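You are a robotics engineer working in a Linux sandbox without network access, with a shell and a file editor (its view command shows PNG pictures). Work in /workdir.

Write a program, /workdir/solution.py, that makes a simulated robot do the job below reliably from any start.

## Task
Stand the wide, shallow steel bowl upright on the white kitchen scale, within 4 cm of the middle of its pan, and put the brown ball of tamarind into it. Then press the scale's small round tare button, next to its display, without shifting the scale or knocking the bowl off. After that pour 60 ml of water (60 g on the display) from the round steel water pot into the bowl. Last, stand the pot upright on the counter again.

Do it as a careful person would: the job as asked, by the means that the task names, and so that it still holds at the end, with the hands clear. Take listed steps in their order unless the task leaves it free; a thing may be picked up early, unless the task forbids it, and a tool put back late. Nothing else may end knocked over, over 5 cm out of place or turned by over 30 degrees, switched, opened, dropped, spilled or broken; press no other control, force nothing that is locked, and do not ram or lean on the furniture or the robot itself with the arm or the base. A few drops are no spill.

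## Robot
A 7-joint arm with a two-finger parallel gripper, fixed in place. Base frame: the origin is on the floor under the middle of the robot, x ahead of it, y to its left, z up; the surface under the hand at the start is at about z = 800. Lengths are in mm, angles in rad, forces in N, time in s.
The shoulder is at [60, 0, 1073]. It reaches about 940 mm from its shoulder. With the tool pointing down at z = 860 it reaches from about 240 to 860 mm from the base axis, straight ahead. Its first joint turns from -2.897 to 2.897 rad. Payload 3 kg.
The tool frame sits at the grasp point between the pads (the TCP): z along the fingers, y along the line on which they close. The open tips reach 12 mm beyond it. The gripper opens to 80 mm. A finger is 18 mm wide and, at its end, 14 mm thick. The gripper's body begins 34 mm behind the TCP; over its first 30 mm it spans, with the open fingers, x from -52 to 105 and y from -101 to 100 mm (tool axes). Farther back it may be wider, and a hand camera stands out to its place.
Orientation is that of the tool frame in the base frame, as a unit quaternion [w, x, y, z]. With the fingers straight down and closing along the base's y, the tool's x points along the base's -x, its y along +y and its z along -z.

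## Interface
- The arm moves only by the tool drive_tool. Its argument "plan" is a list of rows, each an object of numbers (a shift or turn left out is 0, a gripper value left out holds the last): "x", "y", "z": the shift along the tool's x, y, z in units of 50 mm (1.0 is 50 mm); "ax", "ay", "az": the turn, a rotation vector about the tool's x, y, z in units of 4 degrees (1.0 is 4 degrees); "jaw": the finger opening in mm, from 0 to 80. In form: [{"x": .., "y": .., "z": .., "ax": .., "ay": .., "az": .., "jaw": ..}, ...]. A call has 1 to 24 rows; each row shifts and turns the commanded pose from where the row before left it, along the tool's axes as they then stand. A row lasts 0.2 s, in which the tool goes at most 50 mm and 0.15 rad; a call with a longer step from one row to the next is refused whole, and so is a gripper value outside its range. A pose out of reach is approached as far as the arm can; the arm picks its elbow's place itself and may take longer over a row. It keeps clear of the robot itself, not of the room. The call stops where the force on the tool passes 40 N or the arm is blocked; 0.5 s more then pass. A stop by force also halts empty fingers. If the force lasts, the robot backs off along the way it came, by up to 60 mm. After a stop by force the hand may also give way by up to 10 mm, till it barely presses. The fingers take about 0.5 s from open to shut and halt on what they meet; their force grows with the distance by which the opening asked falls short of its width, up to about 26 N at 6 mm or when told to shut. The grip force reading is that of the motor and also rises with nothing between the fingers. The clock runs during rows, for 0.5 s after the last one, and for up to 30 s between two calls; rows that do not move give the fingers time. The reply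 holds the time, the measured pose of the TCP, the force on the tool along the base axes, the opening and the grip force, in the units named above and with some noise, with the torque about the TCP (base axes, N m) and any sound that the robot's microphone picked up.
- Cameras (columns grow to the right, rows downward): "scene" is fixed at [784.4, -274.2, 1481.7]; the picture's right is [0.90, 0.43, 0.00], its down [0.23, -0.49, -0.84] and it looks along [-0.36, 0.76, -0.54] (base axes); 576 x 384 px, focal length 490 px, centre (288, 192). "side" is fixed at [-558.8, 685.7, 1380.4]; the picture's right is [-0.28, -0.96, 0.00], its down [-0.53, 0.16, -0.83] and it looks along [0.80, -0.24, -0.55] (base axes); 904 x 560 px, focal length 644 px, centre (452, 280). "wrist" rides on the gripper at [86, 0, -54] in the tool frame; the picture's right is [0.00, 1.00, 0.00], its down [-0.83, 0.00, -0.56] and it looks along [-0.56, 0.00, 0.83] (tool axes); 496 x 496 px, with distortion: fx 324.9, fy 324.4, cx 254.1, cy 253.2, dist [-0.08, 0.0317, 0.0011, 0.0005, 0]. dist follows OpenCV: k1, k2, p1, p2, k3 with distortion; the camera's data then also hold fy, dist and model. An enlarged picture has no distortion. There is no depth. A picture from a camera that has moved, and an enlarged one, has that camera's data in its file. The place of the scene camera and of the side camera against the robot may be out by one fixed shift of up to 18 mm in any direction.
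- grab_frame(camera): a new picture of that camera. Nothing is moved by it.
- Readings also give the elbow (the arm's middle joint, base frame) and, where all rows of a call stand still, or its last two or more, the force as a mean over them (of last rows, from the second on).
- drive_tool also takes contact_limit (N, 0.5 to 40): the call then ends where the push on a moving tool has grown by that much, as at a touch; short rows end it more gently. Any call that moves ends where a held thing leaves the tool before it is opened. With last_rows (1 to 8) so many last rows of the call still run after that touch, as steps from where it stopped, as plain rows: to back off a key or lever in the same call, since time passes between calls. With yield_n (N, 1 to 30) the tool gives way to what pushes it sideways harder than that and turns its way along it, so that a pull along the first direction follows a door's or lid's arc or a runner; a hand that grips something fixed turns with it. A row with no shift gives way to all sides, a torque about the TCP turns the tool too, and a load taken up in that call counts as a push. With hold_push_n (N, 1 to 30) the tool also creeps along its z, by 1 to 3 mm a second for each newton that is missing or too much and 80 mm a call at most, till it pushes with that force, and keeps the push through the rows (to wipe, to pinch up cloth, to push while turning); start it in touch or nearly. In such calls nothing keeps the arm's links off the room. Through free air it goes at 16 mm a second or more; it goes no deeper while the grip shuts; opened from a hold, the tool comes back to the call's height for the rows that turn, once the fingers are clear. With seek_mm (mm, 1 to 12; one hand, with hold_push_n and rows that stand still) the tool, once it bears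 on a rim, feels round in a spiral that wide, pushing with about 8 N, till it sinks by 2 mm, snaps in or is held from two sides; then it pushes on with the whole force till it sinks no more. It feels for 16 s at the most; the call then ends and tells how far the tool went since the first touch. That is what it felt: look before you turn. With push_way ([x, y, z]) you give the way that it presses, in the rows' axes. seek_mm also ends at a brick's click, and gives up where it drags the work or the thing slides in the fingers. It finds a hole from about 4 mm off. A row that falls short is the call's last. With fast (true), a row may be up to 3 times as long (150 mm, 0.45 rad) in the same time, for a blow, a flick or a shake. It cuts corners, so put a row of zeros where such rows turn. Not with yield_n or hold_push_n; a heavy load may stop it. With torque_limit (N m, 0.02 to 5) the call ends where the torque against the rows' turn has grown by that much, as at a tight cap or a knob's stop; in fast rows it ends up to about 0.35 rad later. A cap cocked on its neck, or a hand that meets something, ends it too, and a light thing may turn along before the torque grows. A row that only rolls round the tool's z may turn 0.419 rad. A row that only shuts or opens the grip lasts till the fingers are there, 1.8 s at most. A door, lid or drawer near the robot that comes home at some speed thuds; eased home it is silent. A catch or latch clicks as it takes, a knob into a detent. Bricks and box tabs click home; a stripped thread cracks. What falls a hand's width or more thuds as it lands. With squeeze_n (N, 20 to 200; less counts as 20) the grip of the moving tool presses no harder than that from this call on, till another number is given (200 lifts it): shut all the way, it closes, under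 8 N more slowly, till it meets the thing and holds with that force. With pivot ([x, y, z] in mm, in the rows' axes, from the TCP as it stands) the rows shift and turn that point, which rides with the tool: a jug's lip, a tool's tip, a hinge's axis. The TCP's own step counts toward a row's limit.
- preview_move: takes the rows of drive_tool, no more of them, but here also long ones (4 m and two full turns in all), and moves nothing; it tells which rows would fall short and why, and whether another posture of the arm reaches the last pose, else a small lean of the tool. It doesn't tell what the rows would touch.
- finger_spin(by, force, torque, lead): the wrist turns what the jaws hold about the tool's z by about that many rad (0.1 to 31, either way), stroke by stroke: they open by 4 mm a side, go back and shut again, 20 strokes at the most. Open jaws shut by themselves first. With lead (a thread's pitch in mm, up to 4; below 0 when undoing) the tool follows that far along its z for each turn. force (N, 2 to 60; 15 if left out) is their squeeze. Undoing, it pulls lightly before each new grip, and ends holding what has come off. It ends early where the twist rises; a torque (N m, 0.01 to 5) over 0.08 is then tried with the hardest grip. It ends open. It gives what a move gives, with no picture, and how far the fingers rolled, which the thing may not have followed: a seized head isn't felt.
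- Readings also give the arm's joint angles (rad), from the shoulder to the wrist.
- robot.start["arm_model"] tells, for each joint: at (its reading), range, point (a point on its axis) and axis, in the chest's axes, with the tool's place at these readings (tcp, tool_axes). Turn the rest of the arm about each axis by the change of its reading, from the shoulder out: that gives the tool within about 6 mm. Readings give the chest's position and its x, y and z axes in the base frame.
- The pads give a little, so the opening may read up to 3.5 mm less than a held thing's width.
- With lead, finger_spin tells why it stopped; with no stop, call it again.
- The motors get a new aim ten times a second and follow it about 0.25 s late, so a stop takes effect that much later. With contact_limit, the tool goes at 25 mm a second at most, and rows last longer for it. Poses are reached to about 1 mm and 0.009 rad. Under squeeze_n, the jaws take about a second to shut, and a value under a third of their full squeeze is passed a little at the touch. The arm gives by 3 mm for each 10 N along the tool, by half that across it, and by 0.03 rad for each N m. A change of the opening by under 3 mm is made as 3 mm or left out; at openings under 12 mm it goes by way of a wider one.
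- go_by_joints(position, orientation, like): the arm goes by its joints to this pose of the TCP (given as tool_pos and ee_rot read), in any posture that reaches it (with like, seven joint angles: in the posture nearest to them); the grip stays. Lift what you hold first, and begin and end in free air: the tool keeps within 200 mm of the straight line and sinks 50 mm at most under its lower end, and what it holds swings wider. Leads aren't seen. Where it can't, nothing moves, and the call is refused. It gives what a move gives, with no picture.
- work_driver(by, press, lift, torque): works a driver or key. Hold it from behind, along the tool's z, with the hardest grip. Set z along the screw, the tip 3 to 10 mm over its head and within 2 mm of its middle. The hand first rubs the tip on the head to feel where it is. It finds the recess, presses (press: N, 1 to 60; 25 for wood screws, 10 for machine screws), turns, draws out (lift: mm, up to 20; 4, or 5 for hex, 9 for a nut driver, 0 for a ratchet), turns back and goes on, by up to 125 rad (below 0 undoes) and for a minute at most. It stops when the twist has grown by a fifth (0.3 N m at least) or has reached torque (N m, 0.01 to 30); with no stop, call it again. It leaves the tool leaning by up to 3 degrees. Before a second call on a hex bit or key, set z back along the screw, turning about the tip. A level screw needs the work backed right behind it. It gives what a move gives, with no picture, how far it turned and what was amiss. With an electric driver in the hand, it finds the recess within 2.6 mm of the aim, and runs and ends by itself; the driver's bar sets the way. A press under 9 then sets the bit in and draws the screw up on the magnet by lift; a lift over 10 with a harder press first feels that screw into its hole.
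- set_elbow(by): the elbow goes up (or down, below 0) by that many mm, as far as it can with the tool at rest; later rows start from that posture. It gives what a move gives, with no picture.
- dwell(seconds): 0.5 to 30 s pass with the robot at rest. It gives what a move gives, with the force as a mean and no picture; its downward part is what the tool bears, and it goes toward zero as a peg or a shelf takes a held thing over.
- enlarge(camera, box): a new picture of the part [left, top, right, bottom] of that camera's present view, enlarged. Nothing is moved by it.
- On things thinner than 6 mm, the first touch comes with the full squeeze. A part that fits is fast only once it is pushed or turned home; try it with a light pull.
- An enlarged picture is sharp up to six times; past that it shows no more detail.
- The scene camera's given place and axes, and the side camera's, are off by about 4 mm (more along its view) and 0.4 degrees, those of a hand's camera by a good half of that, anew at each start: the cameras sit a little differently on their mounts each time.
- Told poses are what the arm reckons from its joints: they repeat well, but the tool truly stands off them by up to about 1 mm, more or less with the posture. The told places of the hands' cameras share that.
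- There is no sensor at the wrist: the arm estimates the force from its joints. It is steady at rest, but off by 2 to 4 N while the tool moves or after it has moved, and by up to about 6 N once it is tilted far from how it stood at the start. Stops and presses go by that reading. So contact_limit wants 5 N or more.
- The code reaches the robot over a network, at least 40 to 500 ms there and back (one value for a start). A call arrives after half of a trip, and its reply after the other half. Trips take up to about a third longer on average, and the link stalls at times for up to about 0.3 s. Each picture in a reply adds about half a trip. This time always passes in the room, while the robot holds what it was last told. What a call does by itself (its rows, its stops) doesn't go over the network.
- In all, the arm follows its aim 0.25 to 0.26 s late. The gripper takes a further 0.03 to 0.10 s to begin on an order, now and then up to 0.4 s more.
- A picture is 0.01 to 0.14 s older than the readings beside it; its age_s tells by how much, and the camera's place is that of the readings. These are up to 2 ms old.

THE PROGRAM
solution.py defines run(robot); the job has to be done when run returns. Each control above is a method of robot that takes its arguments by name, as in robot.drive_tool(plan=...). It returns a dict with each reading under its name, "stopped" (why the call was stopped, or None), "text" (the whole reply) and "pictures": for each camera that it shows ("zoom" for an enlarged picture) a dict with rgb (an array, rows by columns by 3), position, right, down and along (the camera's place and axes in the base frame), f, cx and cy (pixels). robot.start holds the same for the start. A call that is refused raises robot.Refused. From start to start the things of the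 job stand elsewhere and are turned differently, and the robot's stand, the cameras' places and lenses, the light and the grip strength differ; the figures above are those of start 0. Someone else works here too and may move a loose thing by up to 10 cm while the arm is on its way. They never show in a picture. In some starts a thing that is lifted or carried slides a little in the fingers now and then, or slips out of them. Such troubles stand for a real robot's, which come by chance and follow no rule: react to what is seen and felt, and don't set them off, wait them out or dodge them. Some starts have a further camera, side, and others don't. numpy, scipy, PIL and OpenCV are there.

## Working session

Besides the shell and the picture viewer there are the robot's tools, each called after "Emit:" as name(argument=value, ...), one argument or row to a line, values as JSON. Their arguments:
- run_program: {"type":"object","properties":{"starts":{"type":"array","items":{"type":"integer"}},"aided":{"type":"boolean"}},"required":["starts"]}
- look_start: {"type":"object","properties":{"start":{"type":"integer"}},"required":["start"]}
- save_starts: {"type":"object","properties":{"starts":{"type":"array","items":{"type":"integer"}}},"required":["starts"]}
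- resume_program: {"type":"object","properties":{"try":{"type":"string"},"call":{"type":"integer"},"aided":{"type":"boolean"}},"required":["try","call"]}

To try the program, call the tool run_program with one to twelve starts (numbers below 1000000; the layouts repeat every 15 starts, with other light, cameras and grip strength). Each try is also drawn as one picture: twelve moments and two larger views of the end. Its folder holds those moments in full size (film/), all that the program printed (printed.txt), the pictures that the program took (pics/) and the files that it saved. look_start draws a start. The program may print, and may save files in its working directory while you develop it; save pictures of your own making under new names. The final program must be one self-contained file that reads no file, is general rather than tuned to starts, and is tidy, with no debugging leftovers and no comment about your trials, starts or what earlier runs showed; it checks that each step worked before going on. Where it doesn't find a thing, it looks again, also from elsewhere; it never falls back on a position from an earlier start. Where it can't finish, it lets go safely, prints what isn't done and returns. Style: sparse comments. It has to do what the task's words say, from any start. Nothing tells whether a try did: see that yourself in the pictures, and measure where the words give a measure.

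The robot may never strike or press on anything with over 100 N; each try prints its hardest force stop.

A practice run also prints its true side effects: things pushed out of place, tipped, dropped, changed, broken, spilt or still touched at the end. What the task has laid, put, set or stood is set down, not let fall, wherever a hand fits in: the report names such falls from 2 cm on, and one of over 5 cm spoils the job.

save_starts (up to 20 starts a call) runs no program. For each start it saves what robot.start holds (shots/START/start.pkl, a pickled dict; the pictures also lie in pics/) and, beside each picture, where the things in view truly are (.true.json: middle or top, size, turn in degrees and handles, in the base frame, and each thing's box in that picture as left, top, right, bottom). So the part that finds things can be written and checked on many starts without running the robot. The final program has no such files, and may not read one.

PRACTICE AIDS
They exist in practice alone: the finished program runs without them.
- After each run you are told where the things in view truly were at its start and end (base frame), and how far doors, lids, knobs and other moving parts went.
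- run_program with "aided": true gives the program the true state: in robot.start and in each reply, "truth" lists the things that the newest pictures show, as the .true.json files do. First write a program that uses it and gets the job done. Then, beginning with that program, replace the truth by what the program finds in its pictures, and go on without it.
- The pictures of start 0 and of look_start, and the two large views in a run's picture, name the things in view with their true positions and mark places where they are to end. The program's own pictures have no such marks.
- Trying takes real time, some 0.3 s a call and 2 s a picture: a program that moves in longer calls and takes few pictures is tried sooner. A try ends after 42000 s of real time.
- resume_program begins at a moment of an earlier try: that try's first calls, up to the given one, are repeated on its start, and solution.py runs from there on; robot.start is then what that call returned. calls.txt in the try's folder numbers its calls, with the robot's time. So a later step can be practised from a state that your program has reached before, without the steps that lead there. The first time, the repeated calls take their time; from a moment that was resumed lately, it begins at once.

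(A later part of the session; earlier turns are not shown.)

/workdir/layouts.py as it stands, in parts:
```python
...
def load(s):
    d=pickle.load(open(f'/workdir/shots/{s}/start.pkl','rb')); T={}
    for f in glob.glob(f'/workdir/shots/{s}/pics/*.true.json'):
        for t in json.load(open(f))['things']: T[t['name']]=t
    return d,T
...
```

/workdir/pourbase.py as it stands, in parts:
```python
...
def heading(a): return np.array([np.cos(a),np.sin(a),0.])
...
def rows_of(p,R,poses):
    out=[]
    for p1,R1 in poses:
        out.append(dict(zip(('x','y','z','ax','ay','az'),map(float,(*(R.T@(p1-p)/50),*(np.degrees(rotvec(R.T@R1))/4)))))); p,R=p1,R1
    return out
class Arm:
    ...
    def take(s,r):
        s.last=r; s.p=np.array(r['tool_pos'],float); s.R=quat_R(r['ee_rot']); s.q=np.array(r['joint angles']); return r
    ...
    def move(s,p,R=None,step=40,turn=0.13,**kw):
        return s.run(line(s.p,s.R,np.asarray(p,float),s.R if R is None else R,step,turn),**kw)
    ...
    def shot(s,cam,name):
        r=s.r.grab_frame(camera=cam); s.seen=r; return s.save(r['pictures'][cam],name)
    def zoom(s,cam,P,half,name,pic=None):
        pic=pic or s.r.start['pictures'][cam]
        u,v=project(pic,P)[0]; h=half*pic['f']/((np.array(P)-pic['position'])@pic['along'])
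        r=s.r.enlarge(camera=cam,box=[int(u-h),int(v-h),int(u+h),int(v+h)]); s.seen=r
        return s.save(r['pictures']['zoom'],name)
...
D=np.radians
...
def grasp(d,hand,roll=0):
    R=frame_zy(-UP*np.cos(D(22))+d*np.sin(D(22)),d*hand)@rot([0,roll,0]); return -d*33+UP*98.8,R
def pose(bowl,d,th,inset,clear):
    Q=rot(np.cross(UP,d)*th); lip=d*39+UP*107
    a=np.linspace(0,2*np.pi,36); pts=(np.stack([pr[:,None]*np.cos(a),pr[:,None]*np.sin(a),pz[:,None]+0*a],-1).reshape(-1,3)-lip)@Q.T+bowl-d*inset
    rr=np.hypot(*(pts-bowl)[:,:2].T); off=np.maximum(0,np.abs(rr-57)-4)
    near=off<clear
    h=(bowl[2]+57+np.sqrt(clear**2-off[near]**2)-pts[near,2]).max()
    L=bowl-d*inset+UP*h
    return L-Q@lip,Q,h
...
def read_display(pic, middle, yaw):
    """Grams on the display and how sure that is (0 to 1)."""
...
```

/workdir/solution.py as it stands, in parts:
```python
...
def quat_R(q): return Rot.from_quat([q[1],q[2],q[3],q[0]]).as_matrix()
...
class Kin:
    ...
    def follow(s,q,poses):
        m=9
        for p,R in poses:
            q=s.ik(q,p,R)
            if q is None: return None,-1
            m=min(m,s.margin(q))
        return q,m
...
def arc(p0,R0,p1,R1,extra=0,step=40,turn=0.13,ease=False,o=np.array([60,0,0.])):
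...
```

```bash
cd /workdir && ls
```

```text
exp_pour.py
exp_pour2.py
font.txt
glyphs.pkl
glyphs.py
grid.py
layouts.py
lib0.py
lib1.py
mkfont.py
mont.py
ocr_part.py
ocrtest.py
ortho.py
pics
pourbase.py
pourlib.py
prof.py
rect.py
room.py
runs
shots
solution.py
start0
summ.py
t.py
v
vis.py
```

```bash
cd /workdir && cat lib1.py && cat vis.py && cat pourlib.py && cat ocr_part.py && cat exp_pour.py exp_pour2.py
```

```text
import numpy as np, cv2, pickle
from scipy.spatial.transform import Rotation as Rot
UP=np.array([0,0,1.])
def LOG(*a): print(*a,file=open('log.txt','a'))
def quat_R(q): return Rot.from_quat([q[1],q[2],q[3],q[0]]).as_matrix()
def R_quat(R):
    q=Rot.from_matrix(R).as_quat(); return [float(q[3]),float(q[0]),float(q[1]),float(q[2])]
def unit(v): v=np.asarray(v,float); return v/np.linalg.norm(v)
def rot(v): return cv2.Rodrigues(np.asarray(v,float))[0]
def rotvec(R): return Rot.from_matrix(R).as_rotvec()
def heading(a): return np.array([np.cos(a),np.sin(a),0.])
def frame_zy(z,y):
    z=unit(z); y=np.asarray(y,float); y=unit(y-z*(y@z)); return np.column_stack([np.cross(y,z),y,z])
def project(pic,P):
    P=np.atleast_2d(P)-pic['position']
    x=P@pic['right']/(P@pic['along']); y=P@pic['down']/(P@pic['along'])
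    if pic.get('dist') is not None:
        k1,k2,p1,p2,k3=pic['dist']; r2=x*x+y*y; g=1+k1*r2+k2*r2**2+k3*r2**3
        x,y=x*g+2*p1*x*y+p2*(r2+2*x*x), y*g+p1*(r2+2*y*y)+2*p2*x*y
    return np.column_stack([pic['cx']+pic['f']*x,pic['cy']+pic.get('fy',pic['f'])*y])
class Kin:
    def __init__(s,start):
        m=start['arm_model']; o=np.array(start['chest position']); A=np.array(start['chest axes']).T
        s.q0=np.array(m['at']); s.lim=np.array(m['range']); s.pt=np.array(m['point'])@A.T+o
        s.ax=np.array([unit(A@a) for a in m['axis']]); s.tcp=A@m['tcp']+o; s.R0=A@np.array(m['tool_axes']).T
    def fk(s,q):
        R=np.eye(3); t=np.zeros(3); P=[];A=[]
        for a,p,d in zip(s.ax,s.pt,q-s.q0):
            P.append(R@p+t); A.append(R@a); Q=rot(a*d); t=t+R@(p-Q@p); R=R@Q
        return R@s.tcp+t,R@s.R0,np.array(P),np.array(A)
    def ik(s,q,p,R,n=30):
        q=np.array(q,float)
        for i in range(n):
            pc,Rc,P,A=s.fk(q); e=np.r_[(p-pc)/300,cv2.Rodrigues(R@Rc.T)[0].ravel()]
            if np.linalg.norm(e)<2e-3: return q
            J=np.vstack([np.cross(A,pc-P).T/300,A.T])
            dq=J.T@np.linalg.solve(J@J.T+1e-3*np.eye(6),e)
            q=np.clip(q+dq*min(1,0.4/np.abs(dq).max()),s.lim[:,0],s.lim[:,1])
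    def margin(s,q): return min((q-s.lim[:,0]).min(),(s.lim[:,1]-q).min(),(q[3]-0.47))
    def follow(s,q,poses):
        m=9
        for p,R in poses:
            q=s.ik(q,p,R)
            if q is None: return None,-1
            m=min(m,s.margin(q))
        return q,m
def line(p0,R0,p1,R1,step=40,turn=0.13):
    rv=rotvec(R0.T@R1); n=int(max(1,np.ceil(np.linalg.norm(p1-p0)/step),np.ceil(np.linalg.norm(rv)/turn)))
    return [(p0+(p1-p0)*t,R0@rot(rv*t)) for t in np.arange(1,n+1)/n]
def arc(p0,R0,p1,R1,extra=0,step=40,turn=0.13,ease=False,o=np.array([60,0,0.])):
    q=Rot.from_matrix(R1@R0.T).as_quat(); yaw=(2*np.arctan2(q[2],q[3])+np.pi)%(2*np.pi)-np.pi+extra*2*np.pi
    rv=rotvec(R0.T@rot(-yaw*UP)@R1)
    a0,a1=[np.arctan2(*(p-o)[1::-1]) for p in (p0,p1)]; r0,r1=[np.hypot(*(p-o)[:2]) for p in (p0,p1)]
    L=np.linalg.norm([(a1-a0)*max(r0,r1),r1-r0,p1[2]-p0[2]])
    n=int(np.ceil(max(1,L/step,(abs(yaw)+np.linalg.norm(rv))/turn)*(1.57 if ease else 1)))
    T=np.arange(1,n+1)/n
    if ease: T=(1-np.cos(np.pi*T))/2
    return [(o+heading(a0+(a1-a0)*t)*(r0+(r1-r0)*t)+UP*(p0[2]+(p1[2]-p0[2])*t),rot(yaw*t*UP)@R0@rot(rv*t)) for t in T]
def rows_of(p,R,poses):
    out=[]
    for p1,R1 in poses:
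        out.append(dict(zip(('x','y','z','ax','ay','az'),map(float,(*(R.T@(p1-p)/50),*(np.degrees(rotvec(R.T@R1))/4)))))); p,R=p1,R1
    return out
class Arm:
    def __init__(s,robot):
        s.r=robot; s.take(robot.start); s.kin=Kin(robot.start)
    def take(s,r):
        s.last=r; s.p=np.array(r['tool_pos'],float); s.R=quat_R(r['ee_rot']); s.q=np.array(r['joint angles']); return r
    def run(s,poses,jaw=None,tag='',**kw):
        for i in range(0,len(poses),24):
            rows=rows_of(s.p,s.R,poses[i:i+24])
            if jaw is not None: rows[0]['jaw']=jaw
            r=s.take(s.r.drive_tool(plan=rows,**kw))
            if r['stopped']: break
        p,R=poses[-1]
        LOG(tag,'at',s.p,'err',np.round(s.p-p,1),round(Rot.from_matrix(s.R.T@R).magnitude(),3),'gap',r['finger_gap'],r['finger_force'],'F',r['ft_force'],r['ft_torque'],r['stopped'],'t',r['time'],np.round(s.q,2), [l for l in r['text'].split('\n') if 'sound' in l or 'hear' in l])
        return r
    def move(s,p,R=None,step=40,turn=0.13,**kw):
        return s.run(line(s.p,s.R,np.asarray(p,float),s.R if R is None else R,step,turn),**kw)
    def swing(s,p,R,step=40,turn=0.13,ease=False,**kw):
        best=max((arc(s.p,s.R,np.asarray(p,float),R,e,step,turn,ease) for e in (0,1,-1)),key=lambda P:min(0.1,s.kin.follow(s.q,P)[1]))
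        return s.run(best,**kw)
    def jaw(s,w,n=1,**kw):
        r=s.take(s.r.drive_tool(plan=[{'jaw':w}]*n,**kw)); LOG('jaw',w,r['finger_gap'],r['finger_force'],r['ft_force'],r['stopped']); return r
    def save(s,pic,name):
        pickle.dump(pic,open(name+'.pkl','wb')); cv2.imwrite(name+'.png',pic['rgb'][:,:,::-1]); return pic
    def shot(s,cam,name):
        r=s.r.grab_frame(camera=cam); s.seen=r; return s.save(r['pictures'][cam],name)
    def zoom(s,cam,P,half,name,pic=None):
        pic=pic or s.r.start['pictures'][cam]
        u,v=project(pic,P)[0]; h=half*pic['f']/((np.array(P)-pic['position'])@pic['along'])
        r=s.r.enlarge(camera=cam,box=[int(u-h),int(v-h),int(u+h),int(v+h)]); s.seen=r
        return s.save(r['pictures']['zoom'],name)
def truth(r,name):
    for x in r['truth']:
        if x['name']==name: return x
from lib1 import *
D=np.radians
POT=np.array([(29,0),(49,24),(53,48),(44.5,70),(29.5,86),(39,107)])
pz=np.linspace(0,107,108); pr=np.interp(pz,POT[:,1],POT[:,0])
def grasp(d,hand,roll=0):
    R=frame_zy(-UP*np.cos(D(22))+d*np.sin(D(22)),d*hand)@rot([0,roll,0]); return -d*33+UP*98.8,R
def pose(bowl,d,th,inset,clear):
    Q=rot(np.cross(UP,d)*th); lip=d*39+UP*107
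    a=np.linspace(0,2*np.pi,36); pts=(np.stack([pr[:,None]*np.cos(a),pr[:,None]*np.sin(a),pz[:,None]+0*a],-1).reshape(-1,3)-lip)@Q.T+bowl-d*inset
    rr=np.hypot(*(pts-bowl)[:,:2].T); off=np.maximum(0,np.abs(rr-57)-4)
    near=off<clear
    h=(bowl[2]+57+np.sqrt(clear**2-off[near]**2)-pts[near,2]).max()
    L=bowl-d*inset+UP*h
    return L-Q@lip,Q,h
def seen(C,Rc,P,o,Q,bowl):
    v=(P-C)@Rc; ok=np.maximum(np.abs(v[:,0]/v[:,2]),np.abs(v[:,1]/v[:,2])).max()
    S=(C+(P[:,None]-C)*np.linspace(0,1,120)[:,None]).reshape(-1,3)
    l=(S-o)@Q; dp=np.hypot(np.hypot(l[:,0],l[:,1])[:,None]-pr[::4],l[:,2:]-pz[::4]).min()
    b=S-bowl; m=b[:,2]<57; db=(np.hypot(b[m,0],b[m,1])-(51+10*b[m,2]/57)).min()
    return round(ok,2),round(dp),round(db)
cam=np.column_stack([[0,1,0],[-.8267,0,-.5626],[-.5626,0,.8267]])
P=np.array([(x,-104+y,0.) for x in (-24,0,24) for y in (-10,10)])
if __name__=='__main__':
  for inset in (15,25):
    print('inset',inset,'lip above rim',[round(pose(np.zeros(3),heading(0),D(t),inset,9)[2]-57) for t in (0,20,40,50,60,70,80,90)])
  for ang in (20,30,40,50,60):
   for roll in (0,15):
    bowl=np.zeros(3); d=heading(D(90+ang)); g,R=grasp(d,1,D(roll)); out=[]
    for t in (50,60,70,80,90):
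        o,Q,h=pose(bowl,d,D(t),22,9); Rt=Q@R; C=o+Q@g+Rt@[86,0,-54]
        out.append(seen(C,Rt@cam,P,o,Q,bowl))
    print(ang,roll,[(float(a),b,c) for a,b,c in out])
def disc(r): return cv2.getStructuringElement(cv2.MORPH_ELLIPSE,(2*r+1,2*r+1))
def rectify(pic,c,yaw,size,res):
    w,h=size
    X,Y=np.meshgrid(np.arange(-w/2,w/2,res)+res/2,np.arange(h/2,-h/2,-res)-res/2)
    P=np.array(c)+X.reshape(-1,1)*heading(yaw)+Y.reshape(-1,1)*heading(yaw+np.pi/2)
    uv=(project(pic,P)-0.5).astype(np.float32).reshape(*X.shape,2)
    return cv2.remap(np.ascontiguousarray(pic['rgb']),uv[...,0],uv[...,1],cv2.INTER_LINEAR).astype(np.float32)
def glyph(char, size):
    bits = np.unpackbits(np.frombuffer(bytes.fromhex(FONT[char].ljust(108, "0")), np.uint8))
    shape = cv2.resize(bits.reshape(27, 16).astype(np.float32), None, fx=2 * size, fy=2 * size)
    return cv2.GaussianBlur(shape, (0, 0), 0.8)


def read_display(pic, middle, yaw):
    """Grams on the display and how sure that is (0 to 1)."""
    res = 0.375
    grey = rectify(pic, middle, yaw, (100, 60), res).mean(2)
    grey = cv2.GaussianBlur(grey, (0, 0), 0.8)
    dark = cv2.morphologyEx(grey, cv2.MORPH_BLACKHAT, disc(8))
    ink = np.clip(dark / np.maximum(cv2.dilate(dark, disc(6)), 10), 0, 1).astype(np.float32)
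    options = []
    for count, size in ((1, 1.0), (2, 1.0), (3, 0.94), (4, 0.77)):
        shapes = {c: glyph(c, size) for c in FONT}
        gain = {c: 2 * cv2.matchTemplate(ink, t, cv2.TM_CCORR) - (t * t).sum() for c, t in shapes.items()}
        digits = np.stack([gain[c] for c in "0123456789"])
        digits = np.maximum.reduce([np.roll(digits, k, 2) for k in (-1, 0, 1)])
        offsets = [round((18.2 + 12 * k) * size / res) for k in range(count)][::-1]
        total = gain["g"] + sum(np.roll(digits.max(0), k, 1) for k in offsets)
        total[:, :offsets[0]] = -np.inf
        v, u = np.unravel_index(total.argmax(), total.shape)
        ranked = [np.argsort(digits[:, v, u - k])[::-1] for k in offsets]
        text = "".join(str(r[0]) for r in ranked)
        h, w = shapes["g"].shape
        fits = [cv2.matchTemplate(ink[v:v + h, max(0, u - k - 1):u - k + w + 1], shapes[c],
                                  cv2.TM_CCOEFF_NORMED).max() for c, k in zip(text + "g", offsets + [0])]
        edge = u - offsets[0]
        before = ink[v + 4:v + h * 3 // 4, max(0, edge - 12):max(1, edge - 3)].mean(1)
        options.append((total[v, u] / size, text, min(fits), before))
    _, text, fit, before = max(options, key=lambda o: o[0])
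    return int(text), float(fit), before.mean(), before.max()
def run(robot):
    a=Arm(robot); bowl=np.array([365,525,818.]); disp=np.array([359,422,818.])
    side=a.shot('side','s0')
    d=heading(D(120)); g,R=grasp(d,1)
    def tool(t):
        o,Q,h=pose(bowl,d,D(t),INSET,CLEAR); return o+Q@g+SHIFT,Q@R
    a.move(*tool(0)); a.run([tool(t) for t in range(3,49,3)]+[tool(t) for t in (50,51.5,52.5,53.3,54,54.5,55)])
    t=55; k=0
    for ts,n in SEQ:
        if ts:
            ts=np.array(ts,float); a.take(robot.drive_tool(plan=rows_of(*tool(t),[tool(x) for x in ts]))); t=ts[-1]
        for i in range(n):
            z=a.zoom('side',bowl+[0,-30,50],105,f's{k:02d}',side); k+=1
            print(t,a.last['time'],np.round(read_display(z,disp,0)[:2],2))
    a.zoom('side',bowl,300,'send',side)
def run(robot):
    a=Arm(robot); bowl=np.array([365,525,818.]); disp=np.array([359,422,818.])
    side=a.shot('side','s0')
    d=heading(D(120)); g,R=grasp(d,1)
    def tool(t):
        o,Q,h=pose(bowl,d,D(t),INSET,CLEAR); return o+Q@g+SHIFT,Q@R
    a.move(*tool(0)); a.run([tool(t) for t in range(3,43,3)]+[tool(t) for t in (44,46,47.5,48.5,49.3,49.8,50)])
    t=50; k=0
    for top,hold in SEQ:
        low=top-6
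        ts=list(np.linspace(t,top,6)[1:])+[top]*hold+list(np.linspace(top,low,5)[1:])
        a.take(robot.drive_tool(plan=rows_of(*tool(t),[tool(x) for x in ts]))); t=low; out=[]
        for w in WAITS:
            if w: robot.dwell(seconds=w)
            z=a.zoom('side',bowl+[0,-30,50],115,f's{k:02d}',side); k+=1
            out.append(read_display(z,disp,0)[0])
        print(top,hold,out)
    a.zoom('side',bowl,300,'send',side)
```

View /workdir/start0/pics/000_scene.png

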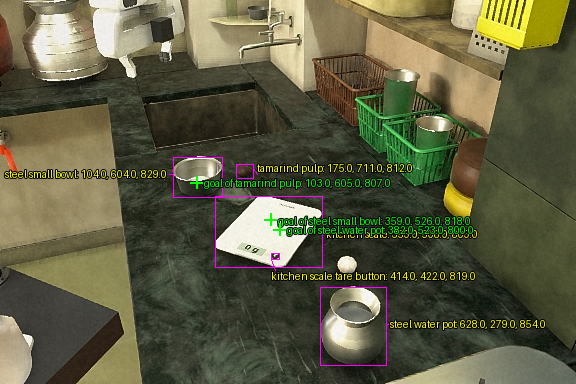

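```bash
cd /workdir && cat layouts.py rect.py grid.py && ls shots/1 shots/1/pics && cat shots/1/pics/000_scene.true.json | head -c 2500; nproc; ls runs/010_start0 runs/010_start0/film | head -60
```

```text
import pickle, json, glob, numpy as np
def load(s):
    d=pickle.load(open(f'/workdir/shots/{s}/start.pkl','rb')); T={}
    for f in glob.glob(f'/workdir/shots/{s}/pics/*.true.json'):
        for t in json.load(open(f))['things']: T[t['name']]=t
    return d,T
def cframe(T):
    c=T['granite counter']; a=np.radians(c['yaw']); R=np.array([[np.cos(a),-np.sin(a),0],[np.sin(a),np.cos(a),0],[0,0,1]]); return np.array(c['top']),R
if __name__=='__main__':
  for s in range(15):
    d,T=load(s); o,R=cframe(T); f=lambda p: np.round(R.T@(np.array(p)-o))[:2].astype(int)
    rr=lambda n: int(np.hypot(T[n]['centre'][0]-60,T[n]['centre'][1]))
    sc=T['kitchen scale']; rad=np.degrees(np.arctan2(sc['centre'][1],sc['centre'][0]-60))
    print(s,'shoulder',f([60,0,0]),'bowl',f(T['steel small bowl']['centre']),rr('steel small bowl'),'tam',f(T['tamarind pulp']['centre']),rr('tamarind pulp'),'scale',f(sc['centre']),rr('kitchen scale'),sc['yaw']-T['granite counter']['yaw'],'vs radial',round(sc['yaw']+90-rad),'pot',f(T['steel water pot']['centre']),rr('steel water pot'),'garlic',f(T['garlic']['centre']) if 'garlic' in T else '', 'tcp',f(d['tool_pos']))
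from lib1 import *; from grid import grid
def rect(pic,c,yaw,w,h,res,z):
    X,Y=np.meshgrid(np.arange(-w/2,w/2,res)+res/2,np.arange(h/2,-h/2,-res)-res/2)
    ex=heading(yaw); ey=heading(yaw+np.pi/2)
    P=np.array([c[0],c[1],z])+X.reshape(-1,1)*ex+Y.reshape(-1,1)*ey
    uv=(project(pic,P)-0.5).astype(np.float32).reshape(*X.shape,2)
    return cv2.remap(np.ascontiguousarray(pic['rgb'][:,:,::-1]),uv[...,0],uv[...,1],cv2.INTER_LINEAR)
L=lambda n: pickle.load(open(n+'.pkl','rb'))
if __name__=='__main__':
    ims=[rect(L('runs/002_start0/w_scale'),(359,508),0,200,250,0.4,818)]
    for x in range(0,500,25): cv2.line(ims[0],(x,0),(x,8),(0,0,255),1)
    fs=['runs/002_start0/z_disp_wrist','runs/003_start0/d1','runs/004_start0/d58','runs/004_start0/d61','runs/004_start0/d64','runs/004_start0/d67','runs/004_start0/d70','runs/004_start0/wq67']
    R=[rect(L(f),(359,422),0,100,40,0.25,818) for f in fs]
    grid([ims[0],np.vstack(R[:4]),np.vstack(R[4:])],'v/a.png',3,640)
import sys, cv2, numpy as np
def grid(files,out,nc=3,h=420,label=True):
    ims=[]
    for f in files:
        im=cv2.imread(f) if isinstance(f,str) else f
        s=h/im.shape[0]; im=cv2.resize(im,None,fx=s,fy=s,interpolation=cv2.INTER_AREA if s<1 else cv2.INTER_CUBIC)
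        if label and isinstance(f,str): cv2.putText(im,f.split('/')[-1][:-4],(3,14),0,0.45,(0,0,255),1)
        ims.append(im)
    rows=[np.hstack(ims[i:i+nc]) for i in range(0,len(ims),nc)]
    W=max(r.shape[1] for r in rows)
    cv2.imwrite(out,np.vstack([np.pad(r,((0,0),(0,W-r.shape[1]),(0,0))) for r in rows]))
if __name__=='__main__': grid(sys.argv[4:],sys.argv[1],int(sys.argv[2]),int(sys.argv[3]))
shots/1:
pics
start.pkl

shots/1/pics:
000_scene.json
000_scene.png
000_scene.true.json
000_side.json
000_side.png
000_side.true.json
000_wrist.json
000_wrist.png
000_wrist.true.json
{"time_s": 0.0, "things": [{"name": "steel small bowl", "centre": [120.0, 522.0, 829.0], "size": [115.0, 116.0, 57.0], "yaw": -107.0, "tilt": 0, "foot_top_z": [800.0, 857.0], "box": [161, 136, 213, 178]}, {"name": "kitchen scale pan", "top": [354.0, 448.0, 818.0], "size": [146.0, 140.0], "yaw": -68.0}, {"name": "tamarind pulp", "centre": [295.0, 806.0, 812.0], "size": [50.0, 50.0, 30.0], "yaw": -11.0, "tilt": 22, "foot_top_z": [786.0, 839.0], "box": [276, 112, 291, 126]}, {"name": "kitchen scale tare button", "centre": [279.0, 358.0, 819.0], "handles": [[279.0, 358.0, 821.0]], "moves": "slides", "axis": [0.0, 0.0, -1.0], "now": -0.0, "shut_open": [0.0, 2.0], "box": [225, 208, 233, 214]}, {"name": "steel water pot", "centre": [538.0, 96.0, 854.0], "size": [105.0, 106.0, 107.0], "yaw": -56.0, "tilt": 0, "foot_top_z": [800.0, 907.0], "box": [297, 274, 365, 354]}, {"name": "granite counter", "top": [382.0, 523.0, 800.0], "size": [840.0, 600.0], "yaw": -45.0}, {"name": "kitchen scale", "centre": [338.0, 441.0, 809.0], "size": [170.0, 220.0, 18.0], "yaw": -68.0, "tilt": 0, "foot_top_z": [800.0, 818.0], "box": [215, 169, 319, 222]}]}2
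runs/010_start0:
calls.txt
film
film.png
log.txt
pics
printed.txt
s.pkl
s.png
solution.py

runs/010_start0/film:
00_90s.png
01_90s.png
02_99s.png
03_99s.png
04_106s.png
05_106s.png
06_114s.png
07_114s.png
08_130s.png
09_130s.png
10_130s.png
11_130s.png
```

```bash
cd /workdir && sed -n '/^def run/,$p' runs/010_start0/solution.py; tail -5 runs/010_start0/calls.txt | cut -c1-200; cat runs/010_start0/log.txt | cut -c1-250; grep -n "INSET\|SHIFT" runs/009_start0/solution.py | head; cat runs/010_start0/printed.txt | cut -c1-600
```

```text
def run(robot):
    a=Arm(robot); bowl=np.array([365,525,818.]); spot=np.array([560,330,760.])
    d=heading(D(120)); g,R=grasp(d,1)
    def tool(t,b):
        o,Q,h=pose(b,d,D(t),20,7); return o+Q@g,Q@R
    p,_=tool(0,spot); a.move(np.r_[p[:2],a.p[2]],R,step=20); a.move(p,step=15)
    a.run([tool(t,spot) for t in list(range(3,49,3))+[50,52,54,55,56,57,58,58.5]]); robot.dwell(seconds=2.5)
    a.run([tool(t,spot) for t in range(57,-1,-3)])
    p,_=tool(0,bowl); a.move(np.r_[a.p[:2],p[2]],step=15); a.move(p,step=20); robot.dwell(seconds=10)
    a.shot('side','s')
71 113.9 s drive_tool
72 115.4 s drive_tool
73 118.9 s drive_tool
74 129.6 s dwell
75 129.8 s grab_frame
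 at [607.5 251.1 986.5] err [ 1.5  0.8 -0.3] 0.01 gap 2.9 25.9 F [-2.1, 2.9, -5.2] [-0.68, -0.37, -0.11] None t 98.7 [ 1.15  0.47 -0.93  1.87  0.79  1.24 -0.64] []
 at [606.7 249.1 922.4] err [ 0.7 -1.2 -0.4] 0.004 gap 2.9 26.3 F [-1.3, 2.9, -4.0] [-0.56, -0.51, -0.09] None t 100.4 [ 1.09  0.55 -0.84  1.91  0.87  1.15 -0.72] []
 at [592.  275.1 924. ] err [-0.3  1.1  0.5] 0.004 gap 2.9 25.9 F [1.7, 0.3, -4.4] [0.42, 0.01, 0.11] None t 105.9 [ 1.73  0.94 -1.23  2.    0.31  0.84 -0.09] []
 at [606.6 250.1 923.5] err [ 0.6 -0.2  0.7] 0.009 gap 2.9 26.5 F [-1.7, -0.4, -3.6] [-0.4, -0.19, -0.2] None t 113.9 [ 1.08  0.54 -0.83  1.91  0.87  1.13 -0.72] []
 at [606.4 250.2 980.6] err [-0.2  0.1 -0.2] 0.01 gap 2.9 26.1 F [-0.1, 2.3, -3.7] [-0.54, -0.08, -0.31] None t 115.4 [ 1.13  0.45 -0.9   1.88  0.78  1.22 -0.64] []
 at [412.3 445.9 980.9] err [1.3 0.6 0.1] 0.003 gap 2.9 26.2 F [0.0, 1.6, -4.2] [-0.31, -0.1, 0.09] None t 118.9 [ 1.63  0.2  -0.83  2.16  0.7   0.86 -0.18] []
```

```bash
cd /workdir && cat > exp_pour3.py <<'EOF'
def run(robot):
    a=Arm(robot); bowl=np.array([365,525,818.]); disp=np.array([359,422,818.])
    side=a.shot('side','s0')
    d=heading(D(120)); g,R=grasp(d,1)
    def tool(t):
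        o,Q,h=pose(bowl,d,D(t),INSET,CLEAR); return o+Q@g+SHIFT,Q@R
    a.move(*tool(0)); a.run([tool(t) for t in range(3,43,3)]+[tool(t) for t in (44,46,47.5,48.5,49.3,49.8,50)])
    t=50; k=0
    for segs,waits in SEQ:
        ts=[]; t0=t
        for top,n in segs: ts+=list(np.linspace(t,top,n+1)[1:]); t=top
        a.take(robot.drive_tool(plan=rows_of(*tool(t0),[tool(x) for x in ts]))); out=[]
        for w in waits:
            if w: robot.dwell(seconds=w)
            z=a.zoom('side',bowl+[0,-30,50],115,f's{k:02d}',side); k+=1
            out.append(read_display(z,disp,0)[0])
        print(segs,out)
    a.zoom('side',bowl,300,'send',side)
EOF
mk(){ (cat pourbase.py; echo "$1"; cat exp_pour3.py) > solution.py; }
mk "INSET=22;CLEAR=7;SHIFT=np.zeros(3);SEQ=[([(55,5),(65,7),(65,12)],[0]),([(57,6)],[0,3,4])]"; python3 -c "import ast;ast.parse(open('solution.py').read())"
```

```text
(no output)
```

Emit:
resume_program(
  try="010_start0",
  call=75,
  aided=true,
)

```text
start 0: the program ran to its end; ended at 154 s after 12 calls; force stops 0; side effects: grinder lota tipped; spilled 10 ml or g; grinder lota is still touched; katori was dropped, not set down; something was spilt; picture: runs/011_start0/film.png
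truly, at the start (base frame, mm): steel small bowl middle [104.0, 604.0, 829.0], turned -64.0 degrees; kitchen scale pan top [359.0, 526.0, 818.0], turned 0.0 degrees; tamarind pulp middle [175.0, 711.0, 812.0], turned 143.0 degrees; kitchen scale tare button middle [414.0, 422.0, 819.0], slid to -0.0 (shut 0.0, open 2.0); steel water pot middle [628.0, 279.0, 854.0], turned 161.0 degrees; granite counter top [382.0, 523.0, 800.0], turned -45.0 degrees; kitchen scale middle [359.0, 508.0, 809.0], turned 0.0 degrees
truly, at the end (base frame, mm): steel small bowl middle [365.0, 525.0, 847.0], turned -57.0 degrees; tamarind pulp middle [352.0, 535.0, 834.0], turned -163.0 degrees; kitchen scale tare button middle [414.0, 422.0, 819.0], slid to -0.0 (shut 0.0, open 2.0); steel water pot middle [408.0, 446.0, 929.0], turned -155.0 degrees; granite counter top [382.0, 523.0, 800.0], turned -45.0 degrees; kitchen scale middle [359.0, 508.0, 809.0], turned 0.0 degrees; garlic middle [556.0, 462.0, 816.0], turned -45.0 degrees; sink side top drawer middle [220.0, 510.0, 614.0], slid to 0.0 (shut 0.0, open 368.0)
truly, parts that move: kitchen scale tare button slides from 0 (shut) to 2 (open) mm: -0 at the start, -0 to -0 on the way, -0 at the end; sink side top drawer slides from 0 (shut) to 368 (open) mm: 0 at the start, 0 to 0 on the way, 0 at the end; big burner knob turns from 0 (shut) to 180 (open) degrees: 0 at the start, 0 to 0 on the way, 0 at the end; stove side top drawer slides from 0 (shut) to 368 (open) mm: 0 at the start, 0 to 0 on the way, 0 at the end
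[(55, 5), (65, 7), (65, 12)] [45]
[(57, 6)] [50, 57, 57]
```

```bash
cd /workdir && python3 grid.py v/a.png 3 330 runs/011_start0/s0[0-3].png runs/011_start0/send.png runs/010_start0/s.png
```

```text
(no output)
```

View /workdir/v/a.png

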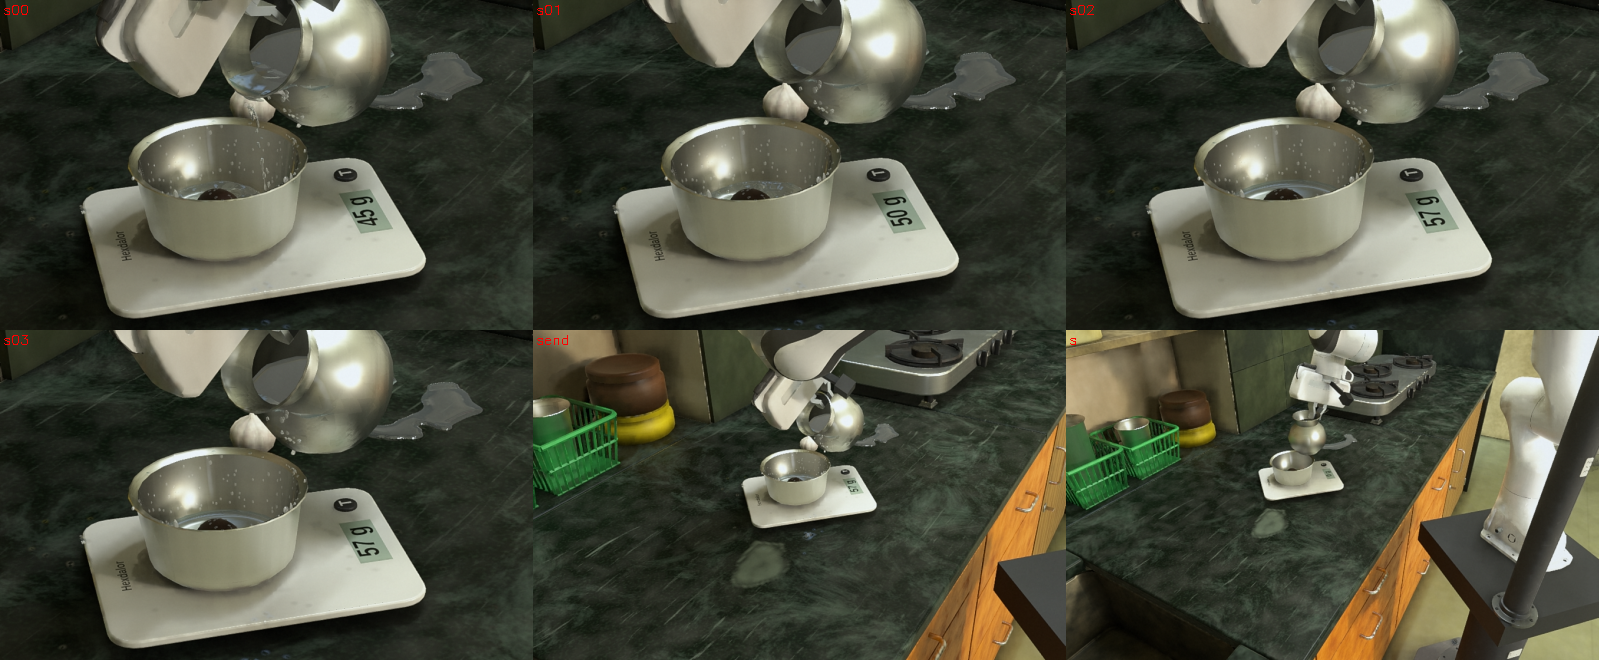

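```bash
cd /workdir
cat > mk.sh <<'EOF'
(cat pourbase.py; echo "$1"; cat exp_pour3.py) > solution.py
EOF
sh mk.sh "INSET=22;CLEAR=7;SHIFT=np.zeros(3);SEQ=[([(54,4)],[0]),([(57,3)],[0]),([(60,3)],[0]),([(63,3)],[0,0]),([(56,6)],[0,3,4])]"
```

```text
(no output)
```

Emit:
resume_program(
  try="010_start0",
  call=75,
)

```text
start 0: the program ran to its end; ended at 155 s after 19 calls; force stops 0; side effects: grinder lota tipped; spilled 12 ml or g; grinder lota is still touched; katori was dropped, not set down; something was spilt; picture: runs/012_start0/film.png
truly, at the start (base frame, mm): steel small bowl middle [104.0, 604.0, 829.0], turned -64.0 degrees; kitchen scale pan top [359.0, 526.0, 818.0], turned 0.0 degrees; tamarind pulp middle [175.0, 711.0, 812.0], turned 143.0 degrees; kitchen scale tare button middle [414.0, 422.0, 819.0], slid to -0.0 (shut 0.0, open 2.0); steel water pot middle [628.0, 279.0, 854.0], turned 161.0 degrees; granite counter top [382.0, 523.0, 800.0], turned -45.0 degrees; kitchen scale middle [359.0, 508.0, 809.0], turned 0.0 degrees
truly, at the end (base frame, mm): steel small bowl middle [365.0, 525.0, 847.0], turned -57.0 degrees; tamarind pulp middle [352.0, 535.0, 834.0], turned -163.0 degrees; kitchen scale tare button middle [414.0, 422.0, 819.0], slid to -0.0 (shut 0.0, open 2.0); steel water pot middle [408.0, 447.0, 930.0], turned -155.0 degrees; granite counter top [382.0, 523.0, 800.0], turned -45.0 degrees; kitchen scale middle [359.0, 508.0, 809.0], turned 0.0 degrees; garlic middle [556.0, 462.0, 816.0], turned -45.0 degrees; sink side top drawer middle [220.0, 510.0, 614.0], slid to 0.0 (shut 0.0, open 368.0)
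truly, parts that move: kitchen scale tare button slides from 0 (shut) to 2 (open) mm: -0 at the start, -0 to -0 on the way, -0 at the end; sink side top drawer slides from 0 (shut) to 368 (open) mm: 0 at the start, 0 to 0 on the way, 0 at the end
[(54, 4)] [0]
[(57, 3)] [0]
[(60, 3)] [7]
[(63, 3)] [33, 34]
[(56, 6)] [30, 29, 29]
```

```bash
cd /workdir
sed -n '/^def run/,$p' runs/004_start0/solution.py | head -60; cat > t.py <<'EOF'
from layouts import *; from vis import *
for s in range(15):
    d0,T=load(s); k=Kin(d0); q0=np.array(d0['joint angles']); p0=np.array(d0['tool_pos']); R0=quat_R(d0['ee_rot'])
    pan=np.array(T['kitchen scale pan']['top']); yaw=D(T['kitchen scale']['yaw'])
    az=lambda n: round(np.degrees(np.arctan2(T[n]['centre'][1],T[n]['centre'][0]-60)))
    out=[]
    for ang in (30,45,60,-30,-45,-60):
        hand=np.sign(ang); d=heading(yaw+D(90+ang)); g,R=grasp(d,hand,0)
        P=[]
        for t in (0,20,40,60,70,80):
            o,Q,h=pose(pan,d,D(t),22,7); P.append((o+Q@g,Q@R))
        best=-1
        for e in (0,1,-1):
            q,m=k.follow(q0,arc(p0,R0,*P[0],e,step=100,turn=.3)+P); best=max(best,m)
        out.append(round(float(best),2))
    print(s,'az',[az(n) for n in ('tamarind pulp','steel small bowl','kitchen scale','steel water pot')],'start',round(np.degrees(np.arctan2(p0[1],p0[0]-60))),'r',int(np.hypot(pan[0]-60,pan[1])),'rel',round(np.degrees(yaw)+90-az('kitchen scale')),out, 'pot-pan',int(np.linalg.norm((np.array(T['steel water pot']['centre'])-pan)[:2])),'bowl-pan',int(np.linalg.norm((np.array(T['steel small bowl']['centre'])-pan)[:2])),'tam-bowl',int(np.linalg.norm((np.array(T['steel small bowl']['centre'])-T['tamarind pulp']['centre'])[:2])))
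EOF
python3 t.py
```

```text
def run(robot):
    a=Arm(robot); S=robot.start; D=np.radians
    pot=np.array([628,279,800.]); bowl=np.array([365,525,818.]); disp=np.array([359,422,818.])
    def show(name,P,h,thing):
        a.zoom('side',P,h,name,side); print('   ',name,truth(a.seen,thing))
    side=a.shot('side','s0'); scene=a.shot('scene','sc0')
    def grasp(c,d):
        R=frame_zy(-UP*np.cos(D(24))+d*np.sin(D(24)),d); return c-d*34.4+UP*98.8,R
    g,R=grasp(pot,heading(D(86)))
    a.move(a.p+UP*60)
    a.swing(g-R[:,2]*80,R,jaw=30); a.shot('wrist','w0')
    a.move(g,R,step=20,contact_limit=10); show('p0',g,90,'steel water pot')
    a.jaw(0); show('p1',g,90,'steel water pot'); a.shot('wrist','w1')
    a.move(g+UP*60,R,step=10); show('p2',g+UP*60,90,'steel water pot'); a.shot('wrist','w2')
    print(robot.dwell(seconds=1)['text'])
    d=heading(D(120)); ax=np.cross(UP,d)
    g0,R0=grasp(np.zeros(3),d); lip=d*39+UP*107
    prof=np.array([(29,0),(49,24),(53,48),(44.5,70),(39,107)])
    def pose(th):
        low=(-(prof[:,0]-39)*np.sin(th)+(prof[:,1]-107)*np.cos(th)).min()
        L=bowl-d*15+UP*(57+12-low); Q=rot(ax*th)
        return L+Q@(g0-lip),Q@R0
    p,R=pose(0); a.move(np.r_[a.p[:2],p[2]],step=15)
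    a.swing(p,R,step=25,turn=0.08,ease=True); show('p3',bowl+UP*110,150,'steel water pot')
    a.run([pose(D(t)) for t in range(2,41,2)])
    for t in range(40,70,3):
        a.run([pose(D(t+k)) for k in (1,2,3)]); robot.dwell(seconds=1.5)
        a.zoom('scene',disp,45,f'd{t+3}',scene)
        if t%2==0: show(f'q{t+3}',bowl+UP*90,130,'steel water pot'); a.shot('wrist',f'wq{t+3}')
    a.run([pose(D(t)) for t in range(68,-1,-3)]); show('p4',bowl+UP*110,150,'steel water pot')
0 az [81, 86, 60, 26] start 78 r 605 rel 30 [0.72, 0.78, 0.81, 0.46, 0.5, 0.58] pot-pan 365 bowl-pan 266 tam-bowl 128
1 az [74, 83, 58, 11] start 80 r 535 rel -36 [0.24, 0.25, 0.31, 0.66, 0.8, 0.83] pot-pan 397 bowl-pan 245 tam-bowl 333
2 az [71, 83, 65, 42] start 57 r 584 rel -20 [0.41, 0.48, 0.59, 0.66, 0.81, 0.86] pot-pan 220 bowl-pan 206 tam-bowl 180
3 az [62, 59, 32, 10] start 54 r 428 rel 12 [0.11, 0.24, 0.39, 0.02, 0.1, 0.21] pot-pan 311 bowl-pan 191 tam-bowl 395
4 az [73, 83, 60, 4] start 38 r 570 rel 18 [0.58, 0.63, 0.65, 0.37, 0.45, 0.56] pot-pan 491 bowl-pan 228 tam-bowl 207
5 az [85, 78, 56, 18] start 22 r 586 rel -11 [0.46, 0.55, 0.63, 0.6, 0.71, 0.74] pot-pan 392 bowl-pan 230 tam-bowl 248
6 az [52, 43, 18, -24] start 7 r 553 rel -2 [0.4, 0.51, 0.64, 0.43, 0.55, 0.69] pot-pan 376 bowl-pan 252 tam-bowl 146
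7 az [94, 83, 61, 27] start 89 r 585 rel 29 [0.7, 0.77, 0.82, 0.4, 0.44, 0.53] pot-pan 416 bowl-pan 231 tam-bowl 414
8 az [-16, -21, -47, -69] start -53 r 494 rel 19 [0.35, 0.49, 0.65, 0.21, 0.26, 0.35] pot-pan 262 bowl-pan 215 tam-bowl 190
9 az [88, 83, 62, 32] start 110 r 624 rel -36 [0.25, 0.28, 0.4, 0.53, 0.52, 0.5] pot-pan 300 bowl-pan 247 tam-bowl 130
10 az [95, 76, 59, 38] start 53 r 679 rel 38 [0.75, 0.75, 0.75, -1.0, -1.0, -1.0] pot-pan 315 bowl-pan 260 tam-bowl 415
11 az [62, 43, 22, 4] start 32 r 547 rel 23 [0.48, 0.51, 0.54, 0.3, 0.36, 0.45] pot-pan 340 bowl-pan 219 tam-bowl 386
12 az [71, 85, 63, 40] start 58 r 597 rel -5 [0.52, 0.63, 0.75, 0.59, 0.71, 0.86] pot-pan 228 bowl-pan 232 tam-bowl 247
13 az [89, 88, 61, 15] start 56 r 617 rel -12 [0.48, 0.64, 0.71, 0.71, 0.81, 0.83] pot-pan 445 bowl-pan 289 tam-bowl 228
14 az [74, 85, 51, 18] start 48 r 540 rel -30 [0.26, 0.29, 0.37, 0.62, 0.78, 0.84] pot-pan 309 bowl-pan 320 tam-bowl 211
```

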